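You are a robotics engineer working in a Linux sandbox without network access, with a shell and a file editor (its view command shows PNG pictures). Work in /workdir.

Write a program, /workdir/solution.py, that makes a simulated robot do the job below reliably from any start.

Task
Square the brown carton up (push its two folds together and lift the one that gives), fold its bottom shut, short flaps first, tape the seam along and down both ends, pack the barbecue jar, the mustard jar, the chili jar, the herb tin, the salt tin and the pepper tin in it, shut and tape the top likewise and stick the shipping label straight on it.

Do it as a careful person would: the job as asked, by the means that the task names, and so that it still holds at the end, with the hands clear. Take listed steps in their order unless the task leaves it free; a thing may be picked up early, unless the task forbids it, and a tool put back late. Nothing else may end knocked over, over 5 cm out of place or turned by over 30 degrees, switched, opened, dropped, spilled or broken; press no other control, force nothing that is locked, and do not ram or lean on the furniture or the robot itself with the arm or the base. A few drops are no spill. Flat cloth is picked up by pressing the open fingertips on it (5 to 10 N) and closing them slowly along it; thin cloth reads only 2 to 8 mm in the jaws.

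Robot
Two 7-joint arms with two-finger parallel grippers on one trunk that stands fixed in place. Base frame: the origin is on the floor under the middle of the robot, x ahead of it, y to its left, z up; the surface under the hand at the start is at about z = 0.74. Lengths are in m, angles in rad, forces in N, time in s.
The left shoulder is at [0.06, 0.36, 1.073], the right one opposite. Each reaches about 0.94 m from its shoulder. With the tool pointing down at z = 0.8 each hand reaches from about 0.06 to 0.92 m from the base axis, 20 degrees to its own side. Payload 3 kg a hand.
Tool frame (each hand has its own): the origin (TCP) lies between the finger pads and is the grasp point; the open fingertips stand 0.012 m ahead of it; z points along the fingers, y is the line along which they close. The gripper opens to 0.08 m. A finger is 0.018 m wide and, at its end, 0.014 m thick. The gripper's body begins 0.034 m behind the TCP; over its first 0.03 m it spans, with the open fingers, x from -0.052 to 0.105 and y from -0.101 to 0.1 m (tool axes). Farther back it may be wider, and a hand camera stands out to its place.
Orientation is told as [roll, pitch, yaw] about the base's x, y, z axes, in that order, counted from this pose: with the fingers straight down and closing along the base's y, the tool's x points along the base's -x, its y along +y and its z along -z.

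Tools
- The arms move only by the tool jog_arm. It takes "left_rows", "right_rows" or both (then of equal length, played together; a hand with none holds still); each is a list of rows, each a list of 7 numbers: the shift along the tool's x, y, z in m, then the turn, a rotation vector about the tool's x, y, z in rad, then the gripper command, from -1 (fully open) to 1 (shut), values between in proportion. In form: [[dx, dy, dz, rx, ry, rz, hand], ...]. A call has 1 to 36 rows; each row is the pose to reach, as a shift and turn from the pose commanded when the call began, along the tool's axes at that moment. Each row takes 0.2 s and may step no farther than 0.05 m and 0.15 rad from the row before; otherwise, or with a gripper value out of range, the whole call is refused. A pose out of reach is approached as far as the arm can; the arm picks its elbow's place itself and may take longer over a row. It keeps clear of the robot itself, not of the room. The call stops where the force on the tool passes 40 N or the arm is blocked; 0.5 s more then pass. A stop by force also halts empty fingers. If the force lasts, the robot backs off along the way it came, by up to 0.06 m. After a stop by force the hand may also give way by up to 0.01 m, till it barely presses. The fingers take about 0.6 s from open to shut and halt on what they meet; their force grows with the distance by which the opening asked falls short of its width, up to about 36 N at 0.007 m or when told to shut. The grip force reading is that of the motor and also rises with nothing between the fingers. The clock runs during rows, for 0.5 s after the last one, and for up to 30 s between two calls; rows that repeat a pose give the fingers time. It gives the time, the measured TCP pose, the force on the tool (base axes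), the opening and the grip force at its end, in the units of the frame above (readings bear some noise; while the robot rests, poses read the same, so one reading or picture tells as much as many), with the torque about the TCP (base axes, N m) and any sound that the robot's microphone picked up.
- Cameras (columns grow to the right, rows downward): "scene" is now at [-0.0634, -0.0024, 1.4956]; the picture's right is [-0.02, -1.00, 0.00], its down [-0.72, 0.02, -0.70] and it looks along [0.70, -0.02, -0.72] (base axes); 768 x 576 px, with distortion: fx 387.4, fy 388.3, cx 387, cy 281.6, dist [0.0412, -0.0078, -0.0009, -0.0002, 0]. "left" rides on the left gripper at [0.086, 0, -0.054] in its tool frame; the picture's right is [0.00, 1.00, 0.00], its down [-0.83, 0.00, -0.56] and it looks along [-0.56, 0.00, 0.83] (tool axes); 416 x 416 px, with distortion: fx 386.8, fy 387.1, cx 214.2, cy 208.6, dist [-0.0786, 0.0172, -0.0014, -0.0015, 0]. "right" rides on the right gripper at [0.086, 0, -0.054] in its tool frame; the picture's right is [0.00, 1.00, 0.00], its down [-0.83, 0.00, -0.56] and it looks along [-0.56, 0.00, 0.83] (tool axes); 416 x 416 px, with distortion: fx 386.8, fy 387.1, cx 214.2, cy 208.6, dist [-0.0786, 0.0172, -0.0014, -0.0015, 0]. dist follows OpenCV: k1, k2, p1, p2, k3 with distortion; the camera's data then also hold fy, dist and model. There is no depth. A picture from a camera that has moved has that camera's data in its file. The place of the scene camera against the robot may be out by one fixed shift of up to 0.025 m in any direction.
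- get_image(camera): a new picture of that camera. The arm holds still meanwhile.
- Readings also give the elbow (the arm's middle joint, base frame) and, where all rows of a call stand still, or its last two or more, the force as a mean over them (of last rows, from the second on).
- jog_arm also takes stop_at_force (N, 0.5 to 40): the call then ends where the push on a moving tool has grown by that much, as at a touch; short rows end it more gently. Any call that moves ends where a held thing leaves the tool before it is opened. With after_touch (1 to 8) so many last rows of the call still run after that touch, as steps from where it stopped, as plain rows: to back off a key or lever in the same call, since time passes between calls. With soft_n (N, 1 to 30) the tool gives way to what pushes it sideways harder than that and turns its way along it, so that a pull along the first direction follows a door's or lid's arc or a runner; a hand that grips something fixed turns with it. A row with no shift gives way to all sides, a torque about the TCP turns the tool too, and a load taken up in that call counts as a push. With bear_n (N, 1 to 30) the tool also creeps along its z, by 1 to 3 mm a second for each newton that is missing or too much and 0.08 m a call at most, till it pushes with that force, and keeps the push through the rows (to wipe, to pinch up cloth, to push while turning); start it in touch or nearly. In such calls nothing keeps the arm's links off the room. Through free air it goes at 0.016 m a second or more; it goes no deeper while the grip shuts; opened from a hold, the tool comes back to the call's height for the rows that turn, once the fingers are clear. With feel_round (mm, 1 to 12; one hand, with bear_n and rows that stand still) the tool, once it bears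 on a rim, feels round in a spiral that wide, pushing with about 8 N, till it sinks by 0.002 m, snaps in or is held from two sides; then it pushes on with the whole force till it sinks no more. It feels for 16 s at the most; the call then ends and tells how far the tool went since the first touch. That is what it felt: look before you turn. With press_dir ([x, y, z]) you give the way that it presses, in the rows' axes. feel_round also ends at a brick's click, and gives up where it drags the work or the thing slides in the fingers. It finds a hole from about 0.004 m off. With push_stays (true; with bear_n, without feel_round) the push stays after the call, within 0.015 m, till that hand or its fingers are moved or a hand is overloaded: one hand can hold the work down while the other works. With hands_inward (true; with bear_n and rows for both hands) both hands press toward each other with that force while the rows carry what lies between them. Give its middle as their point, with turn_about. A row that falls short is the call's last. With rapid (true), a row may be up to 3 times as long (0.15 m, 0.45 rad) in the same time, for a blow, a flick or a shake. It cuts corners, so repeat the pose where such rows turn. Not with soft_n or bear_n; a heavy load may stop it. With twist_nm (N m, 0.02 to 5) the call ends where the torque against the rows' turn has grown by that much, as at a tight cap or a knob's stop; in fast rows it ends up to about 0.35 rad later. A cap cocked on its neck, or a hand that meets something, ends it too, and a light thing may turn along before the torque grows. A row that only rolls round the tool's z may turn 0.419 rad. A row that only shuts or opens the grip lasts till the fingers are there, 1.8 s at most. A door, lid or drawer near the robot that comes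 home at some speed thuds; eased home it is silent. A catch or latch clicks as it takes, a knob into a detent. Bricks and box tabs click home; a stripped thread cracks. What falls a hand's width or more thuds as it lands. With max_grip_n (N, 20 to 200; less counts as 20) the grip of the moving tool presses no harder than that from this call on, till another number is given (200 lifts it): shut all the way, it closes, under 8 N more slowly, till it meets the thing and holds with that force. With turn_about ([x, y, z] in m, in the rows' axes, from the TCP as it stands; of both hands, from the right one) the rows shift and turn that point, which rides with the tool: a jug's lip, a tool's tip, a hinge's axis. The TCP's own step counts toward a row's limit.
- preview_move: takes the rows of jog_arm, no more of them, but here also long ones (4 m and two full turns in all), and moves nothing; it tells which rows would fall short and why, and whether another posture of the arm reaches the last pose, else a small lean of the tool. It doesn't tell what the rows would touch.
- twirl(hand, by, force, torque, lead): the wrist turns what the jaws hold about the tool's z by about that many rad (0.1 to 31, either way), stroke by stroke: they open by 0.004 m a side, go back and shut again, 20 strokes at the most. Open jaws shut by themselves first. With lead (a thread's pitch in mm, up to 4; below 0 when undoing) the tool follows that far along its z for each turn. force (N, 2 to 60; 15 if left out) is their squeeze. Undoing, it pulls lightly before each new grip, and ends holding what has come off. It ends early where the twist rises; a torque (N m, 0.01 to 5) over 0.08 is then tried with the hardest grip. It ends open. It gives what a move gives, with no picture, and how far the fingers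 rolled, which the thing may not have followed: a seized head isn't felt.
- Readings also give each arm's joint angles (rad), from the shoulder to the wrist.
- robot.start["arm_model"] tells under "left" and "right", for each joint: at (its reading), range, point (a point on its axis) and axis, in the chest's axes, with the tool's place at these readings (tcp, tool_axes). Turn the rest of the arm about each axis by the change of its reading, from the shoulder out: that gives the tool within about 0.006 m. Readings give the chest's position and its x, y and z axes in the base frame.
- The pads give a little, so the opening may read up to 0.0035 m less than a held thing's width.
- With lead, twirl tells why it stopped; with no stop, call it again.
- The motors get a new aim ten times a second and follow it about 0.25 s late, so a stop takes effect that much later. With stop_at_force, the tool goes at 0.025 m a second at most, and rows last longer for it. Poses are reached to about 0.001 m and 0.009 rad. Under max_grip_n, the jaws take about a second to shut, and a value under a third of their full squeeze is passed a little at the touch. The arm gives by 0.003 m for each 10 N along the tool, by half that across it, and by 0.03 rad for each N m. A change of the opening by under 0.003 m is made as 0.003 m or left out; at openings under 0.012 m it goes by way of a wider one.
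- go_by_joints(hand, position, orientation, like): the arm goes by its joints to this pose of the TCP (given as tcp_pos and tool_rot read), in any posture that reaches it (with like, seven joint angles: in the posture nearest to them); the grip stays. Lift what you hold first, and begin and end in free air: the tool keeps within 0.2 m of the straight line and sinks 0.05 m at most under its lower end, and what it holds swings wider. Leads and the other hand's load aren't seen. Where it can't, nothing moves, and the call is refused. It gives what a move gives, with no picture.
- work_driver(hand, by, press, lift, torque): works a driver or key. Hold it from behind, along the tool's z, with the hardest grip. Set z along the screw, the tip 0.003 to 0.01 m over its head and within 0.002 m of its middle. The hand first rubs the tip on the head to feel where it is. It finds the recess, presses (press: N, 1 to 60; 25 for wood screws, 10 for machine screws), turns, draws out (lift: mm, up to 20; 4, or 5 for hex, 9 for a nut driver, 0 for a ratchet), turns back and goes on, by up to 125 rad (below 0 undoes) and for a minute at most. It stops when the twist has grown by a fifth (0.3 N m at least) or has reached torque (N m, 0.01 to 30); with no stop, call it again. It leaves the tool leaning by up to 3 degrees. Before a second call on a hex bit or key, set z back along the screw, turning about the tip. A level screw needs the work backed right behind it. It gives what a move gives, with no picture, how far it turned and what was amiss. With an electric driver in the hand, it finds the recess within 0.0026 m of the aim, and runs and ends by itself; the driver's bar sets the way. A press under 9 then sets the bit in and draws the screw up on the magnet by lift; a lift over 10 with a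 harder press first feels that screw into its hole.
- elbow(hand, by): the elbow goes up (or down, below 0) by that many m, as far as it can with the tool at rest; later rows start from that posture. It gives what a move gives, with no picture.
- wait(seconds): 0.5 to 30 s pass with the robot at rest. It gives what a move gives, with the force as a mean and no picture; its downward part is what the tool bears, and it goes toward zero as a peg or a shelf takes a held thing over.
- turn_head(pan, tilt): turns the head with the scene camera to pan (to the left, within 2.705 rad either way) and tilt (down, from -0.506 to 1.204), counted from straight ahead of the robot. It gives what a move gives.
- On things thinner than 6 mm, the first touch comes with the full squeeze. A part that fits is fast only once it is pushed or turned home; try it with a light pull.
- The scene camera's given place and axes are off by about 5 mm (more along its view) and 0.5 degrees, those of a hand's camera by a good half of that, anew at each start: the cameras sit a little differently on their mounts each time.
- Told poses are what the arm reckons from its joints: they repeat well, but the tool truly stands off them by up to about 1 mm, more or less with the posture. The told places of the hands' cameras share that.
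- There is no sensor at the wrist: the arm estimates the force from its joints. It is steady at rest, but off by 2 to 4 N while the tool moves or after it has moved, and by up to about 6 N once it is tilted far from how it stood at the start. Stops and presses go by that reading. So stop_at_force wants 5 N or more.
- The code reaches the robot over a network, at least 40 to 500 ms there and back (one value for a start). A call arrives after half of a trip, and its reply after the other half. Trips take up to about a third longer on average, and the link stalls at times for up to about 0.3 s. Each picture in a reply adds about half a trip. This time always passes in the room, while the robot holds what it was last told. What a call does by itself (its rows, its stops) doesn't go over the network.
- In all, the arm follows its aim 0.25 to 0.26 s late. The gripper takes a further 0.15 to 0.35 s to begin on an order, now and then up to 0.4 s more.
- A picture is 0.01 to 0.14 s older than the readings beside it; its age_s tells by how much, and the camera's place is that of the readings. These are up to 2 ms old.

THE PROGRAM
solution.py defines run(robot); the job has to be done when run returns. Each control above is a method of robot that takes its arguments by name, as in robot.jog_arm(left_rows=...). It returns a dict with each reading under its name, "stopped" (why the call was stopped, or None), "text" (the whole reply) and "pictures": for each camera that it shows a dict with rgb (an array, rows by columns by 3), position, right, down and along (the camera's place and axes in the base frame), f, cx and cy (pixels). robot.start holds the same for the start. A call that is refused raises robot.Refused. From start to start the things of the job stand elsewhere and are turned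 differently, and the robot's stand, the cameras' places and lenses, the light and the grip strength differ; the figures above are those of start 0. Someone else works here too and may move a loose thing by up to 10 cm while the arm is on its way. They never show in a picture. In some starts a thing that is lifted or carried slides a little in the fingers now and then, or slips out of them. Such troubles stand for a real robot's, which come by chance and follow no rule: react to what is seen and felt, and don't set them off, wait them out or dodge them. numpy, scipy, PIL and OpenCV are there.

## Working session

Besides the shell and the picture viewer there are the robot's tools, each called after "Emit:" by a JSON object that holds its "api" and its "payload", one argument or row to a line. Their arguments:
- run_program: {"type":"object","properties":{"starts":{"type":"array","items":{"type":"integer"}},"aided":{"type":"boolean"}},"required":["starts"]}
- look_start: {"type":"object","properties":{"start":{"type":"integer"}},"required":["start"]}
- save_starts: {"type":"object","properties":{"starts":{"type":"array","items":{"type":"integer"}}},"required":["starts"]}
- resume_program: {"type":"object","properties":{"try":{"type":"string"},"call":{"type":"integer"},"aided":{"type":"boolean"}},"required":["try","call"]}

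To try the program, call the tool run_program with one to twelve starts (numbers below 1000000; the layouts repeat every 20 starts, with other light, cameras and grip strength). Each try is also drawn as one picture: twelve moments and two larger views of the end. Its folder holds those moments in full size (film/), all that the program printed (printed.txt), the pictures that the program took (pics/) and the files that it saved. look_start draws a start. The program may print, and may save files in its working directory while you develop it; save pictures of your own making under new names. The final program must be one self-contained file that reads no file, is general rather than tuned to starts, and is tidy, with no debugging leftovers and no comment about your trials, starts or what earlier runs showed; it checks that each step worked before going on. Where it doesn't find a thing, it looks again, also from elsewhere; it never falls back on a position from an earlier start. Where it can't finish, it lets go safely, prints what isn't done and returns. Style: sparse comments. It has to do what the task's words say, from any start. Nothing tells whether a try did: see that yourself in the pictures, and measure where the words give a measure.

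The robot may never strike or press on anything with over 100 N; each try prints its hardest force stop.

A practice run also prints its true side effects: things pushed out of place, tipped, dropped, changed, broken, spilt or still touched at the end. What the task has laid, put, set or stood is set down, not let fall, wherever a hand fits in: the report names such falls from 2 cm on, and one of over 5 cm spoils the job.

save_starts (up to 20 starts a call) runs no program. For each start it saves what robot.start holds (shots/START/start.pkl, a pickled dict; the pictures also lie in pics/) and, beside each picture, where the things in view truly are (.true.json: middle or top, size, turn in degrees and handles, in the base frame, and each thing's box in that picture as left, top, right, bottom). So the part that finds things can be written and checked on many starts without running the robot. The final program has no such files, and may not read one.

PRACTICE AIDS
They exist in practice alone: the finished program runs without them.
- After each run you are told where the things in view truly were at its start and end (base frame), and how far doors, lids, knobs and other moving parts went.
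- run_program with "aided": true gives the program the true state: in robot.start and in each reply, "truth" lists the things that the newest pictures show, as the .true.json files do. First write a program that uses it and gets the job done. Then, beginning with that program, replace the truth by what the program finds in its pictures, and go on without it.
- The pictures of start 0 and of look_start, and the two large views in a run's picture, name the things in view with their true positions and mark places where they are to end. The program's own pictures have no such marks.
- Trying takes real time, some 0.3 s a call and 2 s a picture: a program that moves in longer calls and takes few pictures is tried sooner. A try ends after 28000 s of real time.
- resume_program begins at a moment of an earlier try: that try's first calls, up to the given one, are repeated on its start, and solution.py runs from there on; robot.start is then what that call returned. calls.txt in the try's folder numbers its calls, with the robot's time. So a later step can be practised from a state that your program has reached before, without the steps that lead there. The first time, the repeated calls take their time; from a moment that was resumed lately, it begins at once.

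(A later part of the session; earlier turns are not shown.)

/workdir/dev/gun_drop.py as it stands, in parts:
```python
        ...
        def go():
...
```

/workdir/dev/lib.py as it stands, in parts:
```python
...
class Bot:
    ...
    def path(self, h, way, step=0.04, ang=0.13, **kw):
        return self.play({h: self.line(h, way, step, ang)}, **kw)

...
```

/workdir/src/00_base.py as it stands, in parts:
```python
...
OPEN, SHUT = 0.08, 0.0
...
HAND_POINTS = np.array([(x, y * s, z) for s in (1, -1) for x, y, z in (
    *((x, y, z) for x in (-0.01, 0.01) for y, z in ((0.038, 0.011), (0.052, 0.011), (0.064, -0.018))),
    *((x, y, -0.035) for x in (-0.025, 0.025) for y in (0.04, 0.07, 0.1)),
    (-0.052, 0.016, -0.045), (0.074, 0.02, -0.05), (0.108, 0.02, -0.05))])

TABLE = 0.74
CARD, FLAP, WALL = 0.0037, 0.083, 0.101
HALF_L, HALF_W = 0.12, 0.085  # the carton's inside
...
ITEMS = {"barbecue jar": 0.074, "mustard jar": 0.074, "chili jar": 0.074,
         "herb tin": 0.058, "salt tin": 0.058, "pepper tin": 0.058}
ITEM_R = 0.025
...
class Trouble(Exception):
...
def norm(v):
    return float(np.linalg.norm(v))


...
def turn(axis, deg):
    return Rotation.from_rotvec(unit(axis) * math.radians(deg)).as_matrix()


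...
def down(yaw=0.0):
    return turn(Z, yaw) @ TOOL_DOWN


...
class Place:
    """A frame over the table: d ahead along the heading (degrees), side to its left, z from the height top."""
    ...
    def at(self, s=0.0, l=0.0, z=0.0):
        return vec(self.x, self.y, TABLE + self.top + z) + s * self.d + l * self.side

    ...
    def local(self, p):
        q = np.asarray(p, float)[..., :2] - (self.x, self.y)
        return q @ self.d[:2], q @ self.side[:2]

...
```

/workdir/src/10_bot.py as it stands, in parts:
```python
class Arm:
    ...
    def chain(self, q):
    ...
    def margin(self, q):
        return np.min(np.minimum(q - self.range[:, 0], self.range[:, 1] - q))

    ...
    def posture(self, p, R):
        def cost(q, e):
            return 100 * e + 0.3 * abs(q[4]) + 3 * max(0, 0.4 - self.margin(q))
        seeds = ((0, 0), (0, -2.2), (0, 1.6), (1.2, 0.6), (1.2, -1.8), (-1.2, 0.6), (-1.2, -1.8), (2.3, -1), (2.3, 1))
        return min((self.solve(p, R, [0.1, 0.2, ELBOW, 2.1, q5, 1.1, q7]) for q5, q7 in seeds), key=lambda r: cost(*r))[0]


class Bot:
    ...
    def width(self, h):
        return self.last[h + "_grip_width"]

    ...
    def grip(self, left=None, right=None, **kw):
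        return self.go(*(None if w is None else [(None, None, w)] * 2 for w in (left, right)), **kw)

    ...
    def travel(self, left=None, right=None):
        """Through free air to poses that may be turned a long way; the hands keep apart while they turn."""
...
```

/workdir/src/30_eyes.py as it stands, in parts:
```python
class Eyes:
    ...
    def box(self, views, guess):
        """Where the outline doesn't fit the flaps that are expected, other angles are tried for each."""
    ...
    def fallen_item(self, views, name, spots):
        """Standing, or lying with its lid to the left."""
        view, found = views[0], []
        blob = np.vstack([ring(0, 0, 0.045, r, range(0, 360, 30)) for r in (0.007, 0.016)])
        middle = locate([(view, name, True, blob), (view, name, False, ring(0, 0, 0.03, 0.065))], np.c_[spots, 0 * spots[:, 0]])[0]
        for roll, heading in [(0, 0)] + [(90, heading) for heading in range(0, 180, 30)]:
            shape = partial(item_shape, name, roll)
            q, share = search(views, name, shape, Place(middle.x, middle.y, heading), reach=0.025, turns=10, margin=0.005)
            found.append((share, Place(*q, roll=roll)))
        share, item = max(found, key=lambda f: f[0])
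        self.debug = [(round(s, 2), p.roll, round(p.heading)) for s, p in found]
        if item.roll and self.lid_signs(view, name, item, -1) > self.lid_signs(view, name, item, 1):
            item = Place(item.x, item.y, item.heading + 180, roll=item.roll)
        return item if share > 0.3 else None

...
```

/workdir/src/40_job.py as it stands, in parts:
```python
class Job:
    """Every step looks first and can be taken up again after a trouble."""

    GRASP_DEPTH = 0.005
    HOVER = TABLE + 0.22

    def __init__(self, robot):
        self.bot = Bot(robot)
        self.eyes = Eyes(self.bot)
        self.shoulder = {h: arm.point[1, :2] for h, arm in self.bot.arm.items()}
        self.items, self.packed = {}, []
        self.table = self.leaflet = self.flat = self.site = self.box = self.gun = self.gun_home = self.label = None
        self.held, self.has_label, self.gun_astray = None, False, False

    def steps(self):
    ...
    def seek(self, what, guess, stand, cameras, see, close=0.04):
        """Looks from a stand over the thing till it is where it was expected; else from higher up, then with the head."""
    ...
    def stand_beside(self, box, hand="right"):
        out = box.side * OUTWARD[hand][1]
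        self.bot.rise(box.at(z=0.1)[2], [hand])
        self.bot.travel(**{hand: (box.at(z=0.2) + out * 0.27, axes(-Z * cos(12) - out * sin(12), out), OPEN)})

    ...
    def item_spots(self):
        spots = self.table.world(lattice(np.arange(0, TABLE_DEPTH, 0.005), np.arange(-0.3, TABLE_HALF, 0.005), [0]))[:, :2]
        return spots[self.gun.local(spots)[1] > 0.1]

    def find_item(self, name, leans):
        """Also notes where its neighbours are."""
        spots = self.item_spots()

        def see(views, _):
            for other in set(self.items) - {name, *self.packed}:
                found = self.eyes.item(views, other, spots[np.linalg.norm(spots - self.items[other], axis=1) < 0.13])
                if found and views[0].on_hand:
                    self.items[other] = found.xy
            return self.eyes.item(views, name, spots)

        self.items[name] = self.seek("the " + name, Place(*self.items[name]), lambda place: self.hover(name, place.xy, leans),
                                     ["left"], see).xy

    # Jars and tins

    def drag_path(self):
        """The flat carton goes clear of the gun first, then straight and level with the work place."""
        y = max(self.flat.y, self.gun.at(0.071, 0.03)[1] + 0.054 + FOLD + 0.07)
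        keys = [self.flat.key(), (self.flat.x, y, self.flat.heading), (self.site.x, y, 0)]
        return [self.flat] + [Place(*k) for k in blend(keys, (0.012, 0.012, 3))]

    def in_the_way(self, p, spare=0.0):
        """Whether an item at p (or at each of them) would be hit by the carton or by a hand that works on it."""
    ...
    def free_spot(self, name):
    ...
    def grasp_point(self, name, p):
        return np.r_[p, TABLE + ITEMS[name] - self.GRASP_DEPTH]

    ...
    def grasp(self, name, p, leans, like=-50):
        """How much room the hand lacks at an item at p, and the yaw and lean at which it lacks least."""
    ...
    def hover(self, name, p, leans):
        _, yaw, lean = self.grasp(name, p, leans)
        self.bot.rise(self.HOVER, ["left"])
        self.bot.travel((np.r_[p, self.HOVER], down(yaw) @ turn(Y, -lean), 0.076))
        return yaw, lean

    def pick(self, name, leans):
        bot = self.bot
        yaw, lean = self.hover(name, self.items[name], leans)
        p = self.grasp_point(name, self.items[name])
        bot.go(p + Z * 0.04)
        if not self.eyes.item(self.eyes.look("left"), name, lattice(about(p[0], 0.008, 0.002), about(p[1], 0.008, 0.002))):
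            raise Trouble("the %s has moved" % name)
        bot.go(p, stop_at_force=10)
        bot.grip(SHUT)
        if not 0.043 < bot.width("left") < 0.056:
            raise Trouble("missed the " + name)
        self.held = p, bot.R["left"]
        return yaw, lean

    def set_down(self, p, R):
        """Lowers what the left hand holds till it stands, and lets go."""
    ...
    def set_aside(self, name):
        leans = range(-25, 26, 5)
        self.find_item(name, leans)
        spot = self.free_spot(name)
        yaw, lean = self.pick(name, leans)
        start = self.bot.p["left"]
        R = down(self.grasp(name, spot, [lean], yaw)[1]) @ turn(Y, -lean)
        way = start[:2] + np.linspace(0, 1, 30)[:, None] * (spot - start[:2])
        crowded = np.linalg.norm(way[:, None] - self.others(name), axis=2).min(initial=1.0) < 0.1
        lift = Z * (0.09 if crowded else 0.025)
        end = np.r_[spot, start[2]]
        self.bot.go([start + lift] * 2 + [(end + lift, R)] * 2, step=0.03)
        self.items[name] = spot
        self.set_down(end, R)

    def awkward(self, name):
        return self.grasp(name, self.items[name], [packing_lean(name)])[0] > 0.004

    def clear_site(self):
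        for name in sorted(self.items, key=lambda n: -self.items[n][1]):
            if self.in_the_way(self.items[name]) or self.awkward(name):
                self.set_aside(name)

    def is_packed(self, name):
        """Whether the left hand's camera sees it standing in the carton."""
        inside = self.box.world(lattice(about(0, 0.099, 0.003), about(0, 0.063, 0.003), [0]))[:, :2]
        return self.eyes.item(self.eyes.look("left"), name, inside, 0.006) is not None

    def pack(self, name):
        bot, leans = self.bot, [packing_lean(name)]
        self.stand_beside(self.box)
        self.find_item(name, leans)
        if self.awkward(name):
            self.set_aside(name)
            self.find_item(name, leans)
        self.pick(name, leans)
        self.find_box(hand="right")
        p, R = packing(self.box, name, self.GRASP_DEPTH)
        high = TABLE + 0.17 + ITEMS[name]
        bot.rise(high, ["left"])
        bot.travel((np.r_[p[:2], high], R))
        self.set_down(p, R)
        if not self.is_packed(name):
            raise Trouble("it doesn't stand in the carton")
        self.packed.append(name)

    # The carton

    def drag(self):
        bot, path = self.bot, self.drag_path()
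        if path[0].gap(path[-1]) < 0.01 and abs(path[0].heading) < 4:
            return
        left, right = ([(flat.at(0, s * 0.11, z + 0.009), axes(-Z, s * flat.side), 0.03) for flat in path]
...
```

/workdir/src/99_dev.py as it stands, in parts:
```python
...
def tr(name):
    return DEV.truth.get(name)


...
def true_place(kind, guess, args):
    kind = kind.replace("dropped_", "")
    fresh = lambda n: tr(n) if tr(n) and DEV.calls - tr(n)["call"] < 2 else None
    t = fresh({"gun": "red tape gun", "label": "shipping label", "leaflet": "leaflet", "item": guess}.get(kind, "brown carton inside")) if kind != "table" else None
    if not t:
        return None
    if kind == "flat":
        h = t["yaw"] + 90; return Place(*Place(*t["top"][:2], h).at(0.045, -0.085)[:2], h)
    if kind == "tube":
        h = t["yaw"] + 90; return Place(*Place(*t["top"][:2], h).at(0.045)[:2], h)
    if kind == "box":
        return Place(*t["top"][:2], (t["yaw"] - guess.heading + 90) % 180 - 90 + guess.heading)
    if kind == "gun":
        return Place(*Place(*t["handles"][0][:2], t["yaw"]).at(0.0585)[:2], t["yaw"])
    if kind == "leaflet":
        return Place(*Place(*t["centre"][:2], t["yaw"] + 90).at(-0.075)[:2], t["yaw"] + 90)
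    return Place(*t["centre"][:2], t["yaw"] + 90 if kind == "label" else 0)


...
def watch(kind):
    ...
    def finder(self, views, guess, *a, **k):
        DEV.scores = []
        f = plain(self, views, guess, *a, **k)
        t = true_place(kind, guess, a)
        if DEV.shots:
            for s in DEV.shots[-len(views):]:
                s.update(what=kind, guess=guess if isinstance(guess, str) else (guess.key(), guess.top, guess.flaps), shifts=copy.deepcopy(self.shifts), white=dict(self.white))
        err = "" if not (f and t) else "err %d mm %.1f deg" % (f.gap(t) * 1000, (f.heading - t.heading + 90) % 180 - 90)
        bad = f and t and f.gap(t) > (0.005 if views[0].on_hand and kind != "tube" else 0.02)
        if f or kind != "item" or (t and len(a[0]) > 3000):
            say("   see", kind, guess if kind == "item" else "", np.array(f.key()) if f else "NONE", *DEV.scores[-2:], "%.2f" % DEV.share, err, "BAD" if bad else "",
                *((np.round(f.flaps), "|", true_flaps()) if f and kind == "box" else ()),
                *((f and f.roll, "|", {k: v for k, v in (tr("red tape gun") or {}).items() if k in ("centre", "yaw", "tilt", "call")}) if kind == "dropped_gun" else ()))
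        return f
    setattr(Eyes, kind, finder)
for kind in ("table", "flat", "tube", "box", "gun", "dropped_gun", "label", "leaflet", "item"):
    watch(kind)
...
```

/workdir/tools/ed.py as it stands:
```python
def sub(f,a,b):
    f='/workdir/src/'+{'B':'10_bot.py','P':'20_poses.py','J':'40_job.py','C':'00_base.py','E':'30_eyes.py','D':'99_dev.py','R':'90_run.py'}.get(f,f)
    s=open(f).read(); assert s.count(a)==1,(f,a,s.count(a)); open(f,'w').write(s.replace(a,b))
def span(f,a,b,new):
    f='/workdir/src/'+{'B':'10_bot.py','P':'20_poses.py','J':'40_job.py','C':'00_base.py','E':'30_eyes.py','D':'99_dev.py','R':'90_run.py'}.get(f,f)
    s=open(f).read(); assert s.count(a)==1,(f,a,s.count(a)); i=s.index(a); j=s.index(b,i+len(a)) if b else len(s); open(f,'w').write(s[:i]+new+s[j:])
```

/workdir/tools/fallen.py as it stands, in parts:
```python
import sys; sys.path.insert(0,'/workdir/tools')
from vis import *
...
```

```bash
cd /workdir && grep -l 'left the tool' runs/0[5-8]*/log.txt | while read f; do r=$(basename $(dirname $f)); case $r in 079*|08[0-4]*) continue;; esac; grep -B1 'left the tool' $f | grep -v '^!!\|^--' | grep -B1 'left the tool' | sed 's/  */ /g; s/\[ /[/g; s/F\[.*q\[[^]]*\]//; s/ >> stopped in / /; s/(.*//; s/^ *[0-9]* //; s/[^ ]*>//' | grep -v '^--' | paste - - | sed "s/^/$r /" | cut -c1-170; done; ls -d runs/0[5-8]*_start* | wc -l
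```

```text
053_start0 839.4 return_gun:883 | r [0.322 -0.187 1.075] 	842.9 return_gun:883 | r [0.522 -0.329 0.944]  >> heard: thud row 13 
053_start0 raise Trouble	.Trouble: a move fell short 
053_start6 61.0 pick:618 | l [0.596 0.208 0.809] 	62.5 set_aside:640 | l [0.597 0.208 0.899]  row 4 
053_start6 609.9 pick:618 | l [0.825 0.215 0.81 ] 	611.5 pack:669 | l [0.824 0.216 0.943]  row 4 
055_start0 587.6 pick:1061 | l [0.634 0.353 0.809] 	589.2 pack:1113 | l [0.634 0.352 0.985]  >> heard: thud row 5 
055_start0 926.9 grip_gun:1310 | r [0.521 -0.325 0.77 ] 	928.1 take_gun:1334 | r [0.522 -0.325 0.879]  row 4 
055_start3 85.1 pick:1061 | l [0.59 0.416 0.81 ] 	86.6 set_aside:1087 | l [0.59 0.415 0.898]  row 4 
065_start11 49.5 pick:1100 | l [0.345 0.263 0.809] 	50.9 set_aside:1126 | l [0.346 0.263 0.899]  row 4 
065_start11 1214.1 grip_gun:1349 | r [0.517 -0.407 0.769] 	1216.2 take_gun:1374 | r [0.518 -0.408 0.94 ]  row 6 
065_start13 420.6 grip_gun:1349 | r [0.501 -0.384 0.77 ] 	421.9 take_gun:1374 | r [0.501 -0.385 0.877]  row 4 
065_start13 778.2 pick:1100 | l [0.635 0.313 0.809] 	779.5 pack:1152 | l [0.635 0.313 0.917]  row 4 
065_start8 162.7 pick:1100 | l [0.669 -0.008 0.809] 	164.4 set_aside:1126 | l [0.69 0.039 0.834]  row 4 
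066_start17 1022.6 grip_gun:1344 | r [0.536 -0.306 0.77 ] 	1024.7 take_gun:1369 | r [0.536 -0.305 0.976]  row 7 
066_start17 1084.0 grip_gun:1344 | r [0.505 -0.312 0.769] 	1085.4 take_gun:1369 | r [0.505 -0.313 0.878]  row 4 
066_start8 147.3 pick:1095 | l [0.669 -0.009 0.809] 	148.7 set_aside:1121 | l [0.669 -0.009 0.9 ]  row 4 
070_start14 55.8 pick:1099 | l [0.553 0.24 0.793] 	57.4 set_aside:1125 | l [0.551 0.261 0.883]  row 5 
070_start14 634.9 pick:1099 | l [0.765 0.178 0.809] 	636.2 pack:1151 | l [0.765 0.178 0.926]  row 4 
070_start17 see box [0.524 -0.006 30.328] S0.96 0.96 [-61. -59. -63. -70.] | btf=-59.1 bw=92.3 ftf=-60.6 ltf=-66.6 rtf=-65.1	773.7 pack:1154 | l [0.533 0.186 0.968]  >> h
072_start20 469.6 grip_gun:1364 | r [0.541 -0.328 0.77 ] 	471.5 take_gun:1389 | r [0.541 -0.328 0.874]  row 4 
075_start41 469.9 tape:1478 | r [0.686 -0.381 1.138] 	472.1 tape:1478 | r [0.685 -0.148 1.136]  >> heard: thud row 7 
075_start47 112.2 pick:1113 | l [0.823 0.04 0.793] 	113.4 set_aside:1139 | l [0.823 0.041 0.882]  row 4 
075_start49 402.4 grip_gun:1374 | r [0.505 -0.465 0.769] 	405.0 take_gun:1399 | r [0.505 -0.465 1.06 ]  >> heard: thud row 10 
075_start57 see box [0.517 -0.006 31.61 ] S0.97 0.97 err 4 mm 0.6 deg [-59. -60. -65. -69.] | btf=-59.4 bw=92.3 ftf=-61.3 rtf=-66.7 rw=87.7	741.9 pack:1167 | l [0.589 0.3
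085_start62 930.4 tape:1631 | r [0.661 -0.318 1.052] 	931.8 tape:1631 | r [0.66 -0.157 1.052]  row 5 
085_start63 399.4 grip_gun:1437 | r [0.554 -0.284 0.769] 	400.9 take_gun:1462 | r [0.554 -0.284 0.873]  row 4 
085_start65 122.8 pick:1176 | l [0.672 0.062 0.81 ] 	125.7 set_aside:1202 | l [0.779 0.193 0.899]  row 10 
085_start66 982.9 grip_gun:1437 | r [0.618 -0.336 0.77 ] 	985.0 take_gun:1462 | r [0.619 -0.335 0.976]  >> heard: thud row 7 
086_start31 44.1 pick:1184 | l [0.345 0.264 0.809] 	45.3 set_aside:1210 | l [0.345 0.264 0.899]  row 4 
086_start45 see box [0.513 -0.054 32.156] S0.98 0.98 err 2 mm 0.2 deg [-60. -60. -65. -68.] | btf=-59.6 ftf=-60.7 rtf=-65.7	688.3 pack:1238 | l [0.675 0.203 0.935]  row 5
086_start46 834.4 pack:1238 | l [0.637 0.394 0.968] 	836.6 pack:1239 | l [0.554 0.112 0.969]  >> heard: thud row 7 
110
```

```bash
cd /workdir && python3 - <<'EOF'
import sys; sys.path.insert(0,'/workdir/tools')
from ed import *
sub('E','''            found.append((share, Place(*q, roll=roll)))
        share, item = max(found, key=lambda f: f[0])
        self.debug = [(round(s, 2), p.roll, round(p.heading)) for s, p in found]
''','''            found.append((share if roll else share - 0.12, Place(*q, roll=roll)))
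        share, item = max(found, key=lambda f: f[0])
''')
sub('C','''(0.108, 0.02, -0.05))])
''','''(0.108, 0.02, -0.05))])
WRIST_POINTS = np.array([(x, y, -0.2) for x in (-0.05, 0.05) for y in (-0.05, 0.05)])
''')
sub('J','''        self.held, self.has_label, self.gun_astray = None, False, False
''','''        self.held = self.in_doubt = None
        self.has_label = self.gun_astray = False
''')
sub('J','''        """Also notes where its neighbours are."""
        spots = self.item_spots()
''','''        """Also notes where its neighbours are."""
        spots, self.in_doubt = self.item_spots(), name
''')
sub('J','''    # Jars and tins
''','''    def find_fallen_item(self, name):
        spots = self.item_spots()
        if self.box:
            spots = spots[np.any(np.abs(self.box.local(spots)) > [[HALF_L], [HALF_W]], axis=0)]
        item = self.seek("the " + name, Place(*self.items[name]), lambda place: self.hover(name, place.xy + self.site.side[:2] * 0.03, [0]),
                         ["left"], lambda views, _: self.eyes.fallen_item(views, name, spots))
        self.items[name] = item.xy
        return item

    # Jars and tins
''')
sub('J','''        bot.go(p, stop_at_force=10)
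        bot.grip(SHUT)
        if not 0.043 < bot.width("left") < 0.056:
            raise Trouble("missed the " + name)
        self.held = p, bot.R["left"]
        return yaw, lean
''','''        self.take(name, p, 0.056)
        return yaw, lean

    def take(self, name, p, widest):
        bot = self.bot
        bot.go(p, stop_at_force=10)
        bot.grip(SHUT)
        if not 0.043 < bot.width("left") < widest:
            raise Trouble("missed the " + name)
        self.held = p, bot.R["left"]
''')
sub('J','''        self.items[name] = spot
        self.set_down(end, R)

''','''        self.items[name] = spot
        self.set_down(end, R)
        self.in_doubt = None

    def shortfall(self, name, p, R):
        """How much room and reach the left hand lacks for coming to a pose along its fingers, if need be under a flap."""
        arm, points = self.bot.arm["left"], p + np.vstack([HAND_POINTS, WRIST_POINTS]) @ R.T
        height = points[:, 2] - TABLE
        flare = CARD + np.clip((height - 0.085) * 1.73, 0, 0.076)
        room = min(self.room(points, (HALF_L + flare, HALF_W + flare), name), self.room(points - R[:, 2] * 0.09, name=name), height.min())
        q = arm.posture(p, R)
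        return max(0.008 - room, 0) + norm(arm.chain(q)[0] - p) + max(0.15 - min(arm.margin(q), q[5]), 0) / 5

    def fallen_grips(self, name, item):
        """Each with whether it can stand the item up, which takes a hand that leans toward the lid."""
        for yaw, lean in product(range(0, 360, 90 if item.roll else 30), (0, 28, -20, -50)):
            R = down(item.heading + yaw) @ turn(Y, -lean)
            to_lid = np.clip(-R[:, 2] @ item.side / 0.4, -1, 1)
            p = item.at(0, to_lid * (ITEMS[name] / 2 - 0.016), ITEM_R) if item.roll else self.grasp_point(name, item.xy)
            yield p, R, bool(item.roll and to_lid == 1)

    def fetch_item(self, name, item):
        """To a free spot, where it is stood up or else laid so that this can be done next."""
        bot, spot, half = self.bot, self.free_spot(name), ITEMS[name] / 2
        p, R, rights = min(self.fallen_grips(name, item), key=lambda g: self.shortfall(name, *g[:2]) + 0.002 * (g[1][2, 2] - 2 * g[2]))
        if self.shortfall(name, p, R) > 0.02:
            raise Trouble("the %s lies out of reach" % name)
        lies = item.roll and not rights

        def end(yaw):
            T = turn(Z, yaw) @ turn(item.d, 82 * rights)
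            return np.r_[spot, TABLE + (ITEM_R if lies else half)] + T @ (p - item.at(z=ITEM_R if item.roll else half)), T @ R

        def cost(yaw):
            later = [g for g in self.fallen_grips(name, Place(*spot, item.heading + yaw, roll=90)) if g[2] and lies]
            return self.shortfall(name, *end(yaw)) + min((self.shortfall(name, *g[:2]) for g in later), default=0) + abs(yaw) / 1e5

        p_end, R_end = end(min(range(-180, 180, 30), key=cost))
        before = p - R[:, 2] * 0.09
        bot.travel((np.r_[before[:2], self.HOVER], R, OPEN))
        bot.go([before, p - R[:, 2] * 0.04])
        self.take(name, p, 0.077)
        bot.go([before, np.r_[before[:2], self.HOVER]], step=0.02)
        bot.travel((np.r_[p_end[:2], self.HOVER], R_end))
        self.items[name] = spot
        self.set_down(p_end, R_end)

    def restore_item(self):
        """After a trouble with an item, which may have fallen over or come to stand where it is hard to take."""
        name = self.in_doubt
        for _ in range(4) if name else ():
            item = self.find_fallen_item(name)
            if not item.roll and self.grasp(name, item.xy, self.LEANS)[0] < 0.004:
                break
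            self.fetch_item(name, item)

''')
sub('J','''        leans = range(-25, 26, 5)
        self.find_item(name, leans)
        spot = self.free_spot(name)
        yaw, lean = self.pick(name, leans)
''','''        self.find_item(name, self.LEANS)
        spot = self.free_spot(name)
        yaw, lean = self.pick(name, self.LEANS)
''')
sub('J','''    HOVER = TABLE + 0.22
''','''    HOVER = TABLE + 0.22
    LEANS = range(-25, 26, 5)
''')
sub('J','''    def clear_site(self):
''','''    def clear_site(self):
        self.restore_item()
''')
sub('J','''        self.stand_beside(self.box)
        self.find_item(name, leans)
''','''        self.stand_beside(self.box)
        self.restore_item()
        self.find_item(name, leans)
''')
sub('J','''        self.packed.append(name)
''','''        self.packed.append(name)
        self.in_doubt = None
''')
sub('D','''"gun", "dropped_gun", "label", "leaflet", "item"):''','''"gun", "dropped_gun", "label", "leaflet", "item", "fallen_item"):''')
sub('D','''    kind = kind.replace("dropped_", "")''','''    kind = kind.replace("dropped_", "").replace("fallen_", "")''')
sub('D','''guess if kind == "item" else ""''','''guess if "item" in kind else ""''')
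sub('D','''                *((f and f.roll, "|", {k''','''                *((f and f.roll, "|", {k: v for k, v in (tr(guess) or {}).items() if k in ("centre", "tilt", "call")}) if kind == "fallen_item" else ()),
                *((f and f.roll, "|", {k''')
EOF
grep -n "in_doubt" src/40_job.py; cat dev/gun_drop.py | head -30; cat tools/drop.sh
```

```text
16:        self.held = self.in_doubt = None
186:        spots, self.in_doubt = self.item_spots(), name
318:        self.in_doubt = None
365:        name = self.in_doubt
404:        self.in_doubt = None

# drops the gun at several points of its way and recovers it
DROPS=%s
def tape(self):
    bot=self.bot
    for kind,share in DROPS:
        say("##### drop",kind,share)
        def go():
            self.recover_gun()
            self.stand_beside(self.box); self.park(["left"])
            self.take_gun()
            strip=TapeRun(bot,self.box); wall=strip.END+ROLLER_R
            if kind=="lift":
                bot.go(right=self.gun.at(z=share))
            elif kind=="stand":
                P=Place(*share); bot.travel(right=gun_pose(P,0,0.25,40)); bot.go(right=gun_pose(P,0,0.016,40),step=0.015); bot.grip(right=0.06); bot.wait(1); bot.shift(right=-P.side*0.07); bot.shift(right=Z*0.1)
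            elif kind=="far":
                rows=bot.swing("right",*strip.pose(wall+0.012,0.03,85,0,90)); bot.play({"right":rows[:max(1,int(len(rows)*share))]})
            else:
                rows=bot.swing("right",*strip.pose(-0.16,0.06,60,0,-90)); bot.play({"right":rows[:max(1,int(len(rows)*share))]})
            bot.grip(right=0.05); bot.wait(2); bot.grip(right=SHUT)
            raise Trouble("injected")
        self.tried("drop",go); self.tried("let go",self.let_go)
        ok=self.attempt("tidy",self.tidy_gun)
        self.park(); self.eyes.look("scene"); t=tr("red tape gun"); say("##### result",ok,t and (t["centre"],t["yaw"],t.get("tilt")),"box",tr("brown carton inside")["top"])
        if not ok: raise Trouble("stop")
Job.tape=tape
Job.attempt0=Job.attempt
def attempt(self,name,step):
    if name=="tape the bottom": step(); return True
#!/bin/bash
# drop.sh RUN 'DROPS'
python3 -c "import sys;open('/workdir/dev/_d.py','w').write(open('/workdir/dev/gun_drop.py').read()%sys.argv[1])" "$2"
cd /workdir; ./build.py -r $1:6 -l 6 -x dev/_d.py
```

```bash
cd /workdir && wc -l src/*.py && cat build.py && ls dev tools
```

```text
  125 src/00_base.py
  206 src/10_bot.py
  125 src/20_poses.py
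  184 src/28_view.py
   74 src/29_shapes.py
  132 src/30_eyes.py
  103 src/35_tape.py
  880 src/40_job.py
    9 src/90_run.py
  156 src/99_dev.py
 1994 total
#!/usr/bin/env python3
"""build.py [final] [-t] [-r RUN:STEP] [-l LAST] [-x extra.py]"""
import argparse,glob,pickle,py_compile
ap=argparse.ArgumentParser(); ap.add_argument('final',nargs='?'); ap.add_argument('-t',action='store_true'); ap.add_argument('-r'); ap.add_argument('-l',type=int,default=99); ap.add_argument('-x')
a=ap.parse_args()
src=''.join(open(f).read() for f in sorted(glob.glob('/workdir/src/[0-9]*.py')) if 'dev' not in f)
if not a.final:
    blob=None
    if a.r:
        r,i=a.r.split(':'); d=sorted(glob.glob('/workdir/runs/%s*'%r))[0]
        st=pickle.load(open(d+'/states.pkl','rb'))[int(i)]; blob=pickle.dumps(st); print('resume',d.split('/')[-1],'call',st['calls'])
    src+='\n\nTRUE_EYES=%r\nLAST=%d\nRESUME=%r\n'%(a.t,a.l,blob)+open('/workdir/src/99_dev.py').read()
    if a.x: src+=open(a.x).read()
open('/workdir/solution.py','w').write(src); py_compile.compile('/workdir/solution.py',doraise=True)
dev:
_d.py
e1.py
e10.py
e11.py
e12.py
e13.py
e14.py
e15.py
e16.py
e17.py
e18.py
e19.py
e2.py
e20.py
e21.py
e22.py
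e23.py
e24.py
e3.py
e4.py
e5.py
e6.py
e7.py
e8.py
e9.py
fault_fold.py
flap.py
fold_watch.py
gun.py
gun_drop.py
gun_look.py
gun_lost.py
gun_watch.py
hold_test.py
kin.py
lay_items.py
lib.py
sq.py
turn.py
x1.py
x_tails.py

tools:
G.sh
L.sh
cam.py
data.py
drop.sh
dropped.py
ed.py
ends.py
fake.py
fallen.py
grid.py
kin0.py
last.sh
log.sh
montage.py
off.py
peek.py
pics.py
regress.py
shots.py
sum.sh
tape.py
vis.py
```

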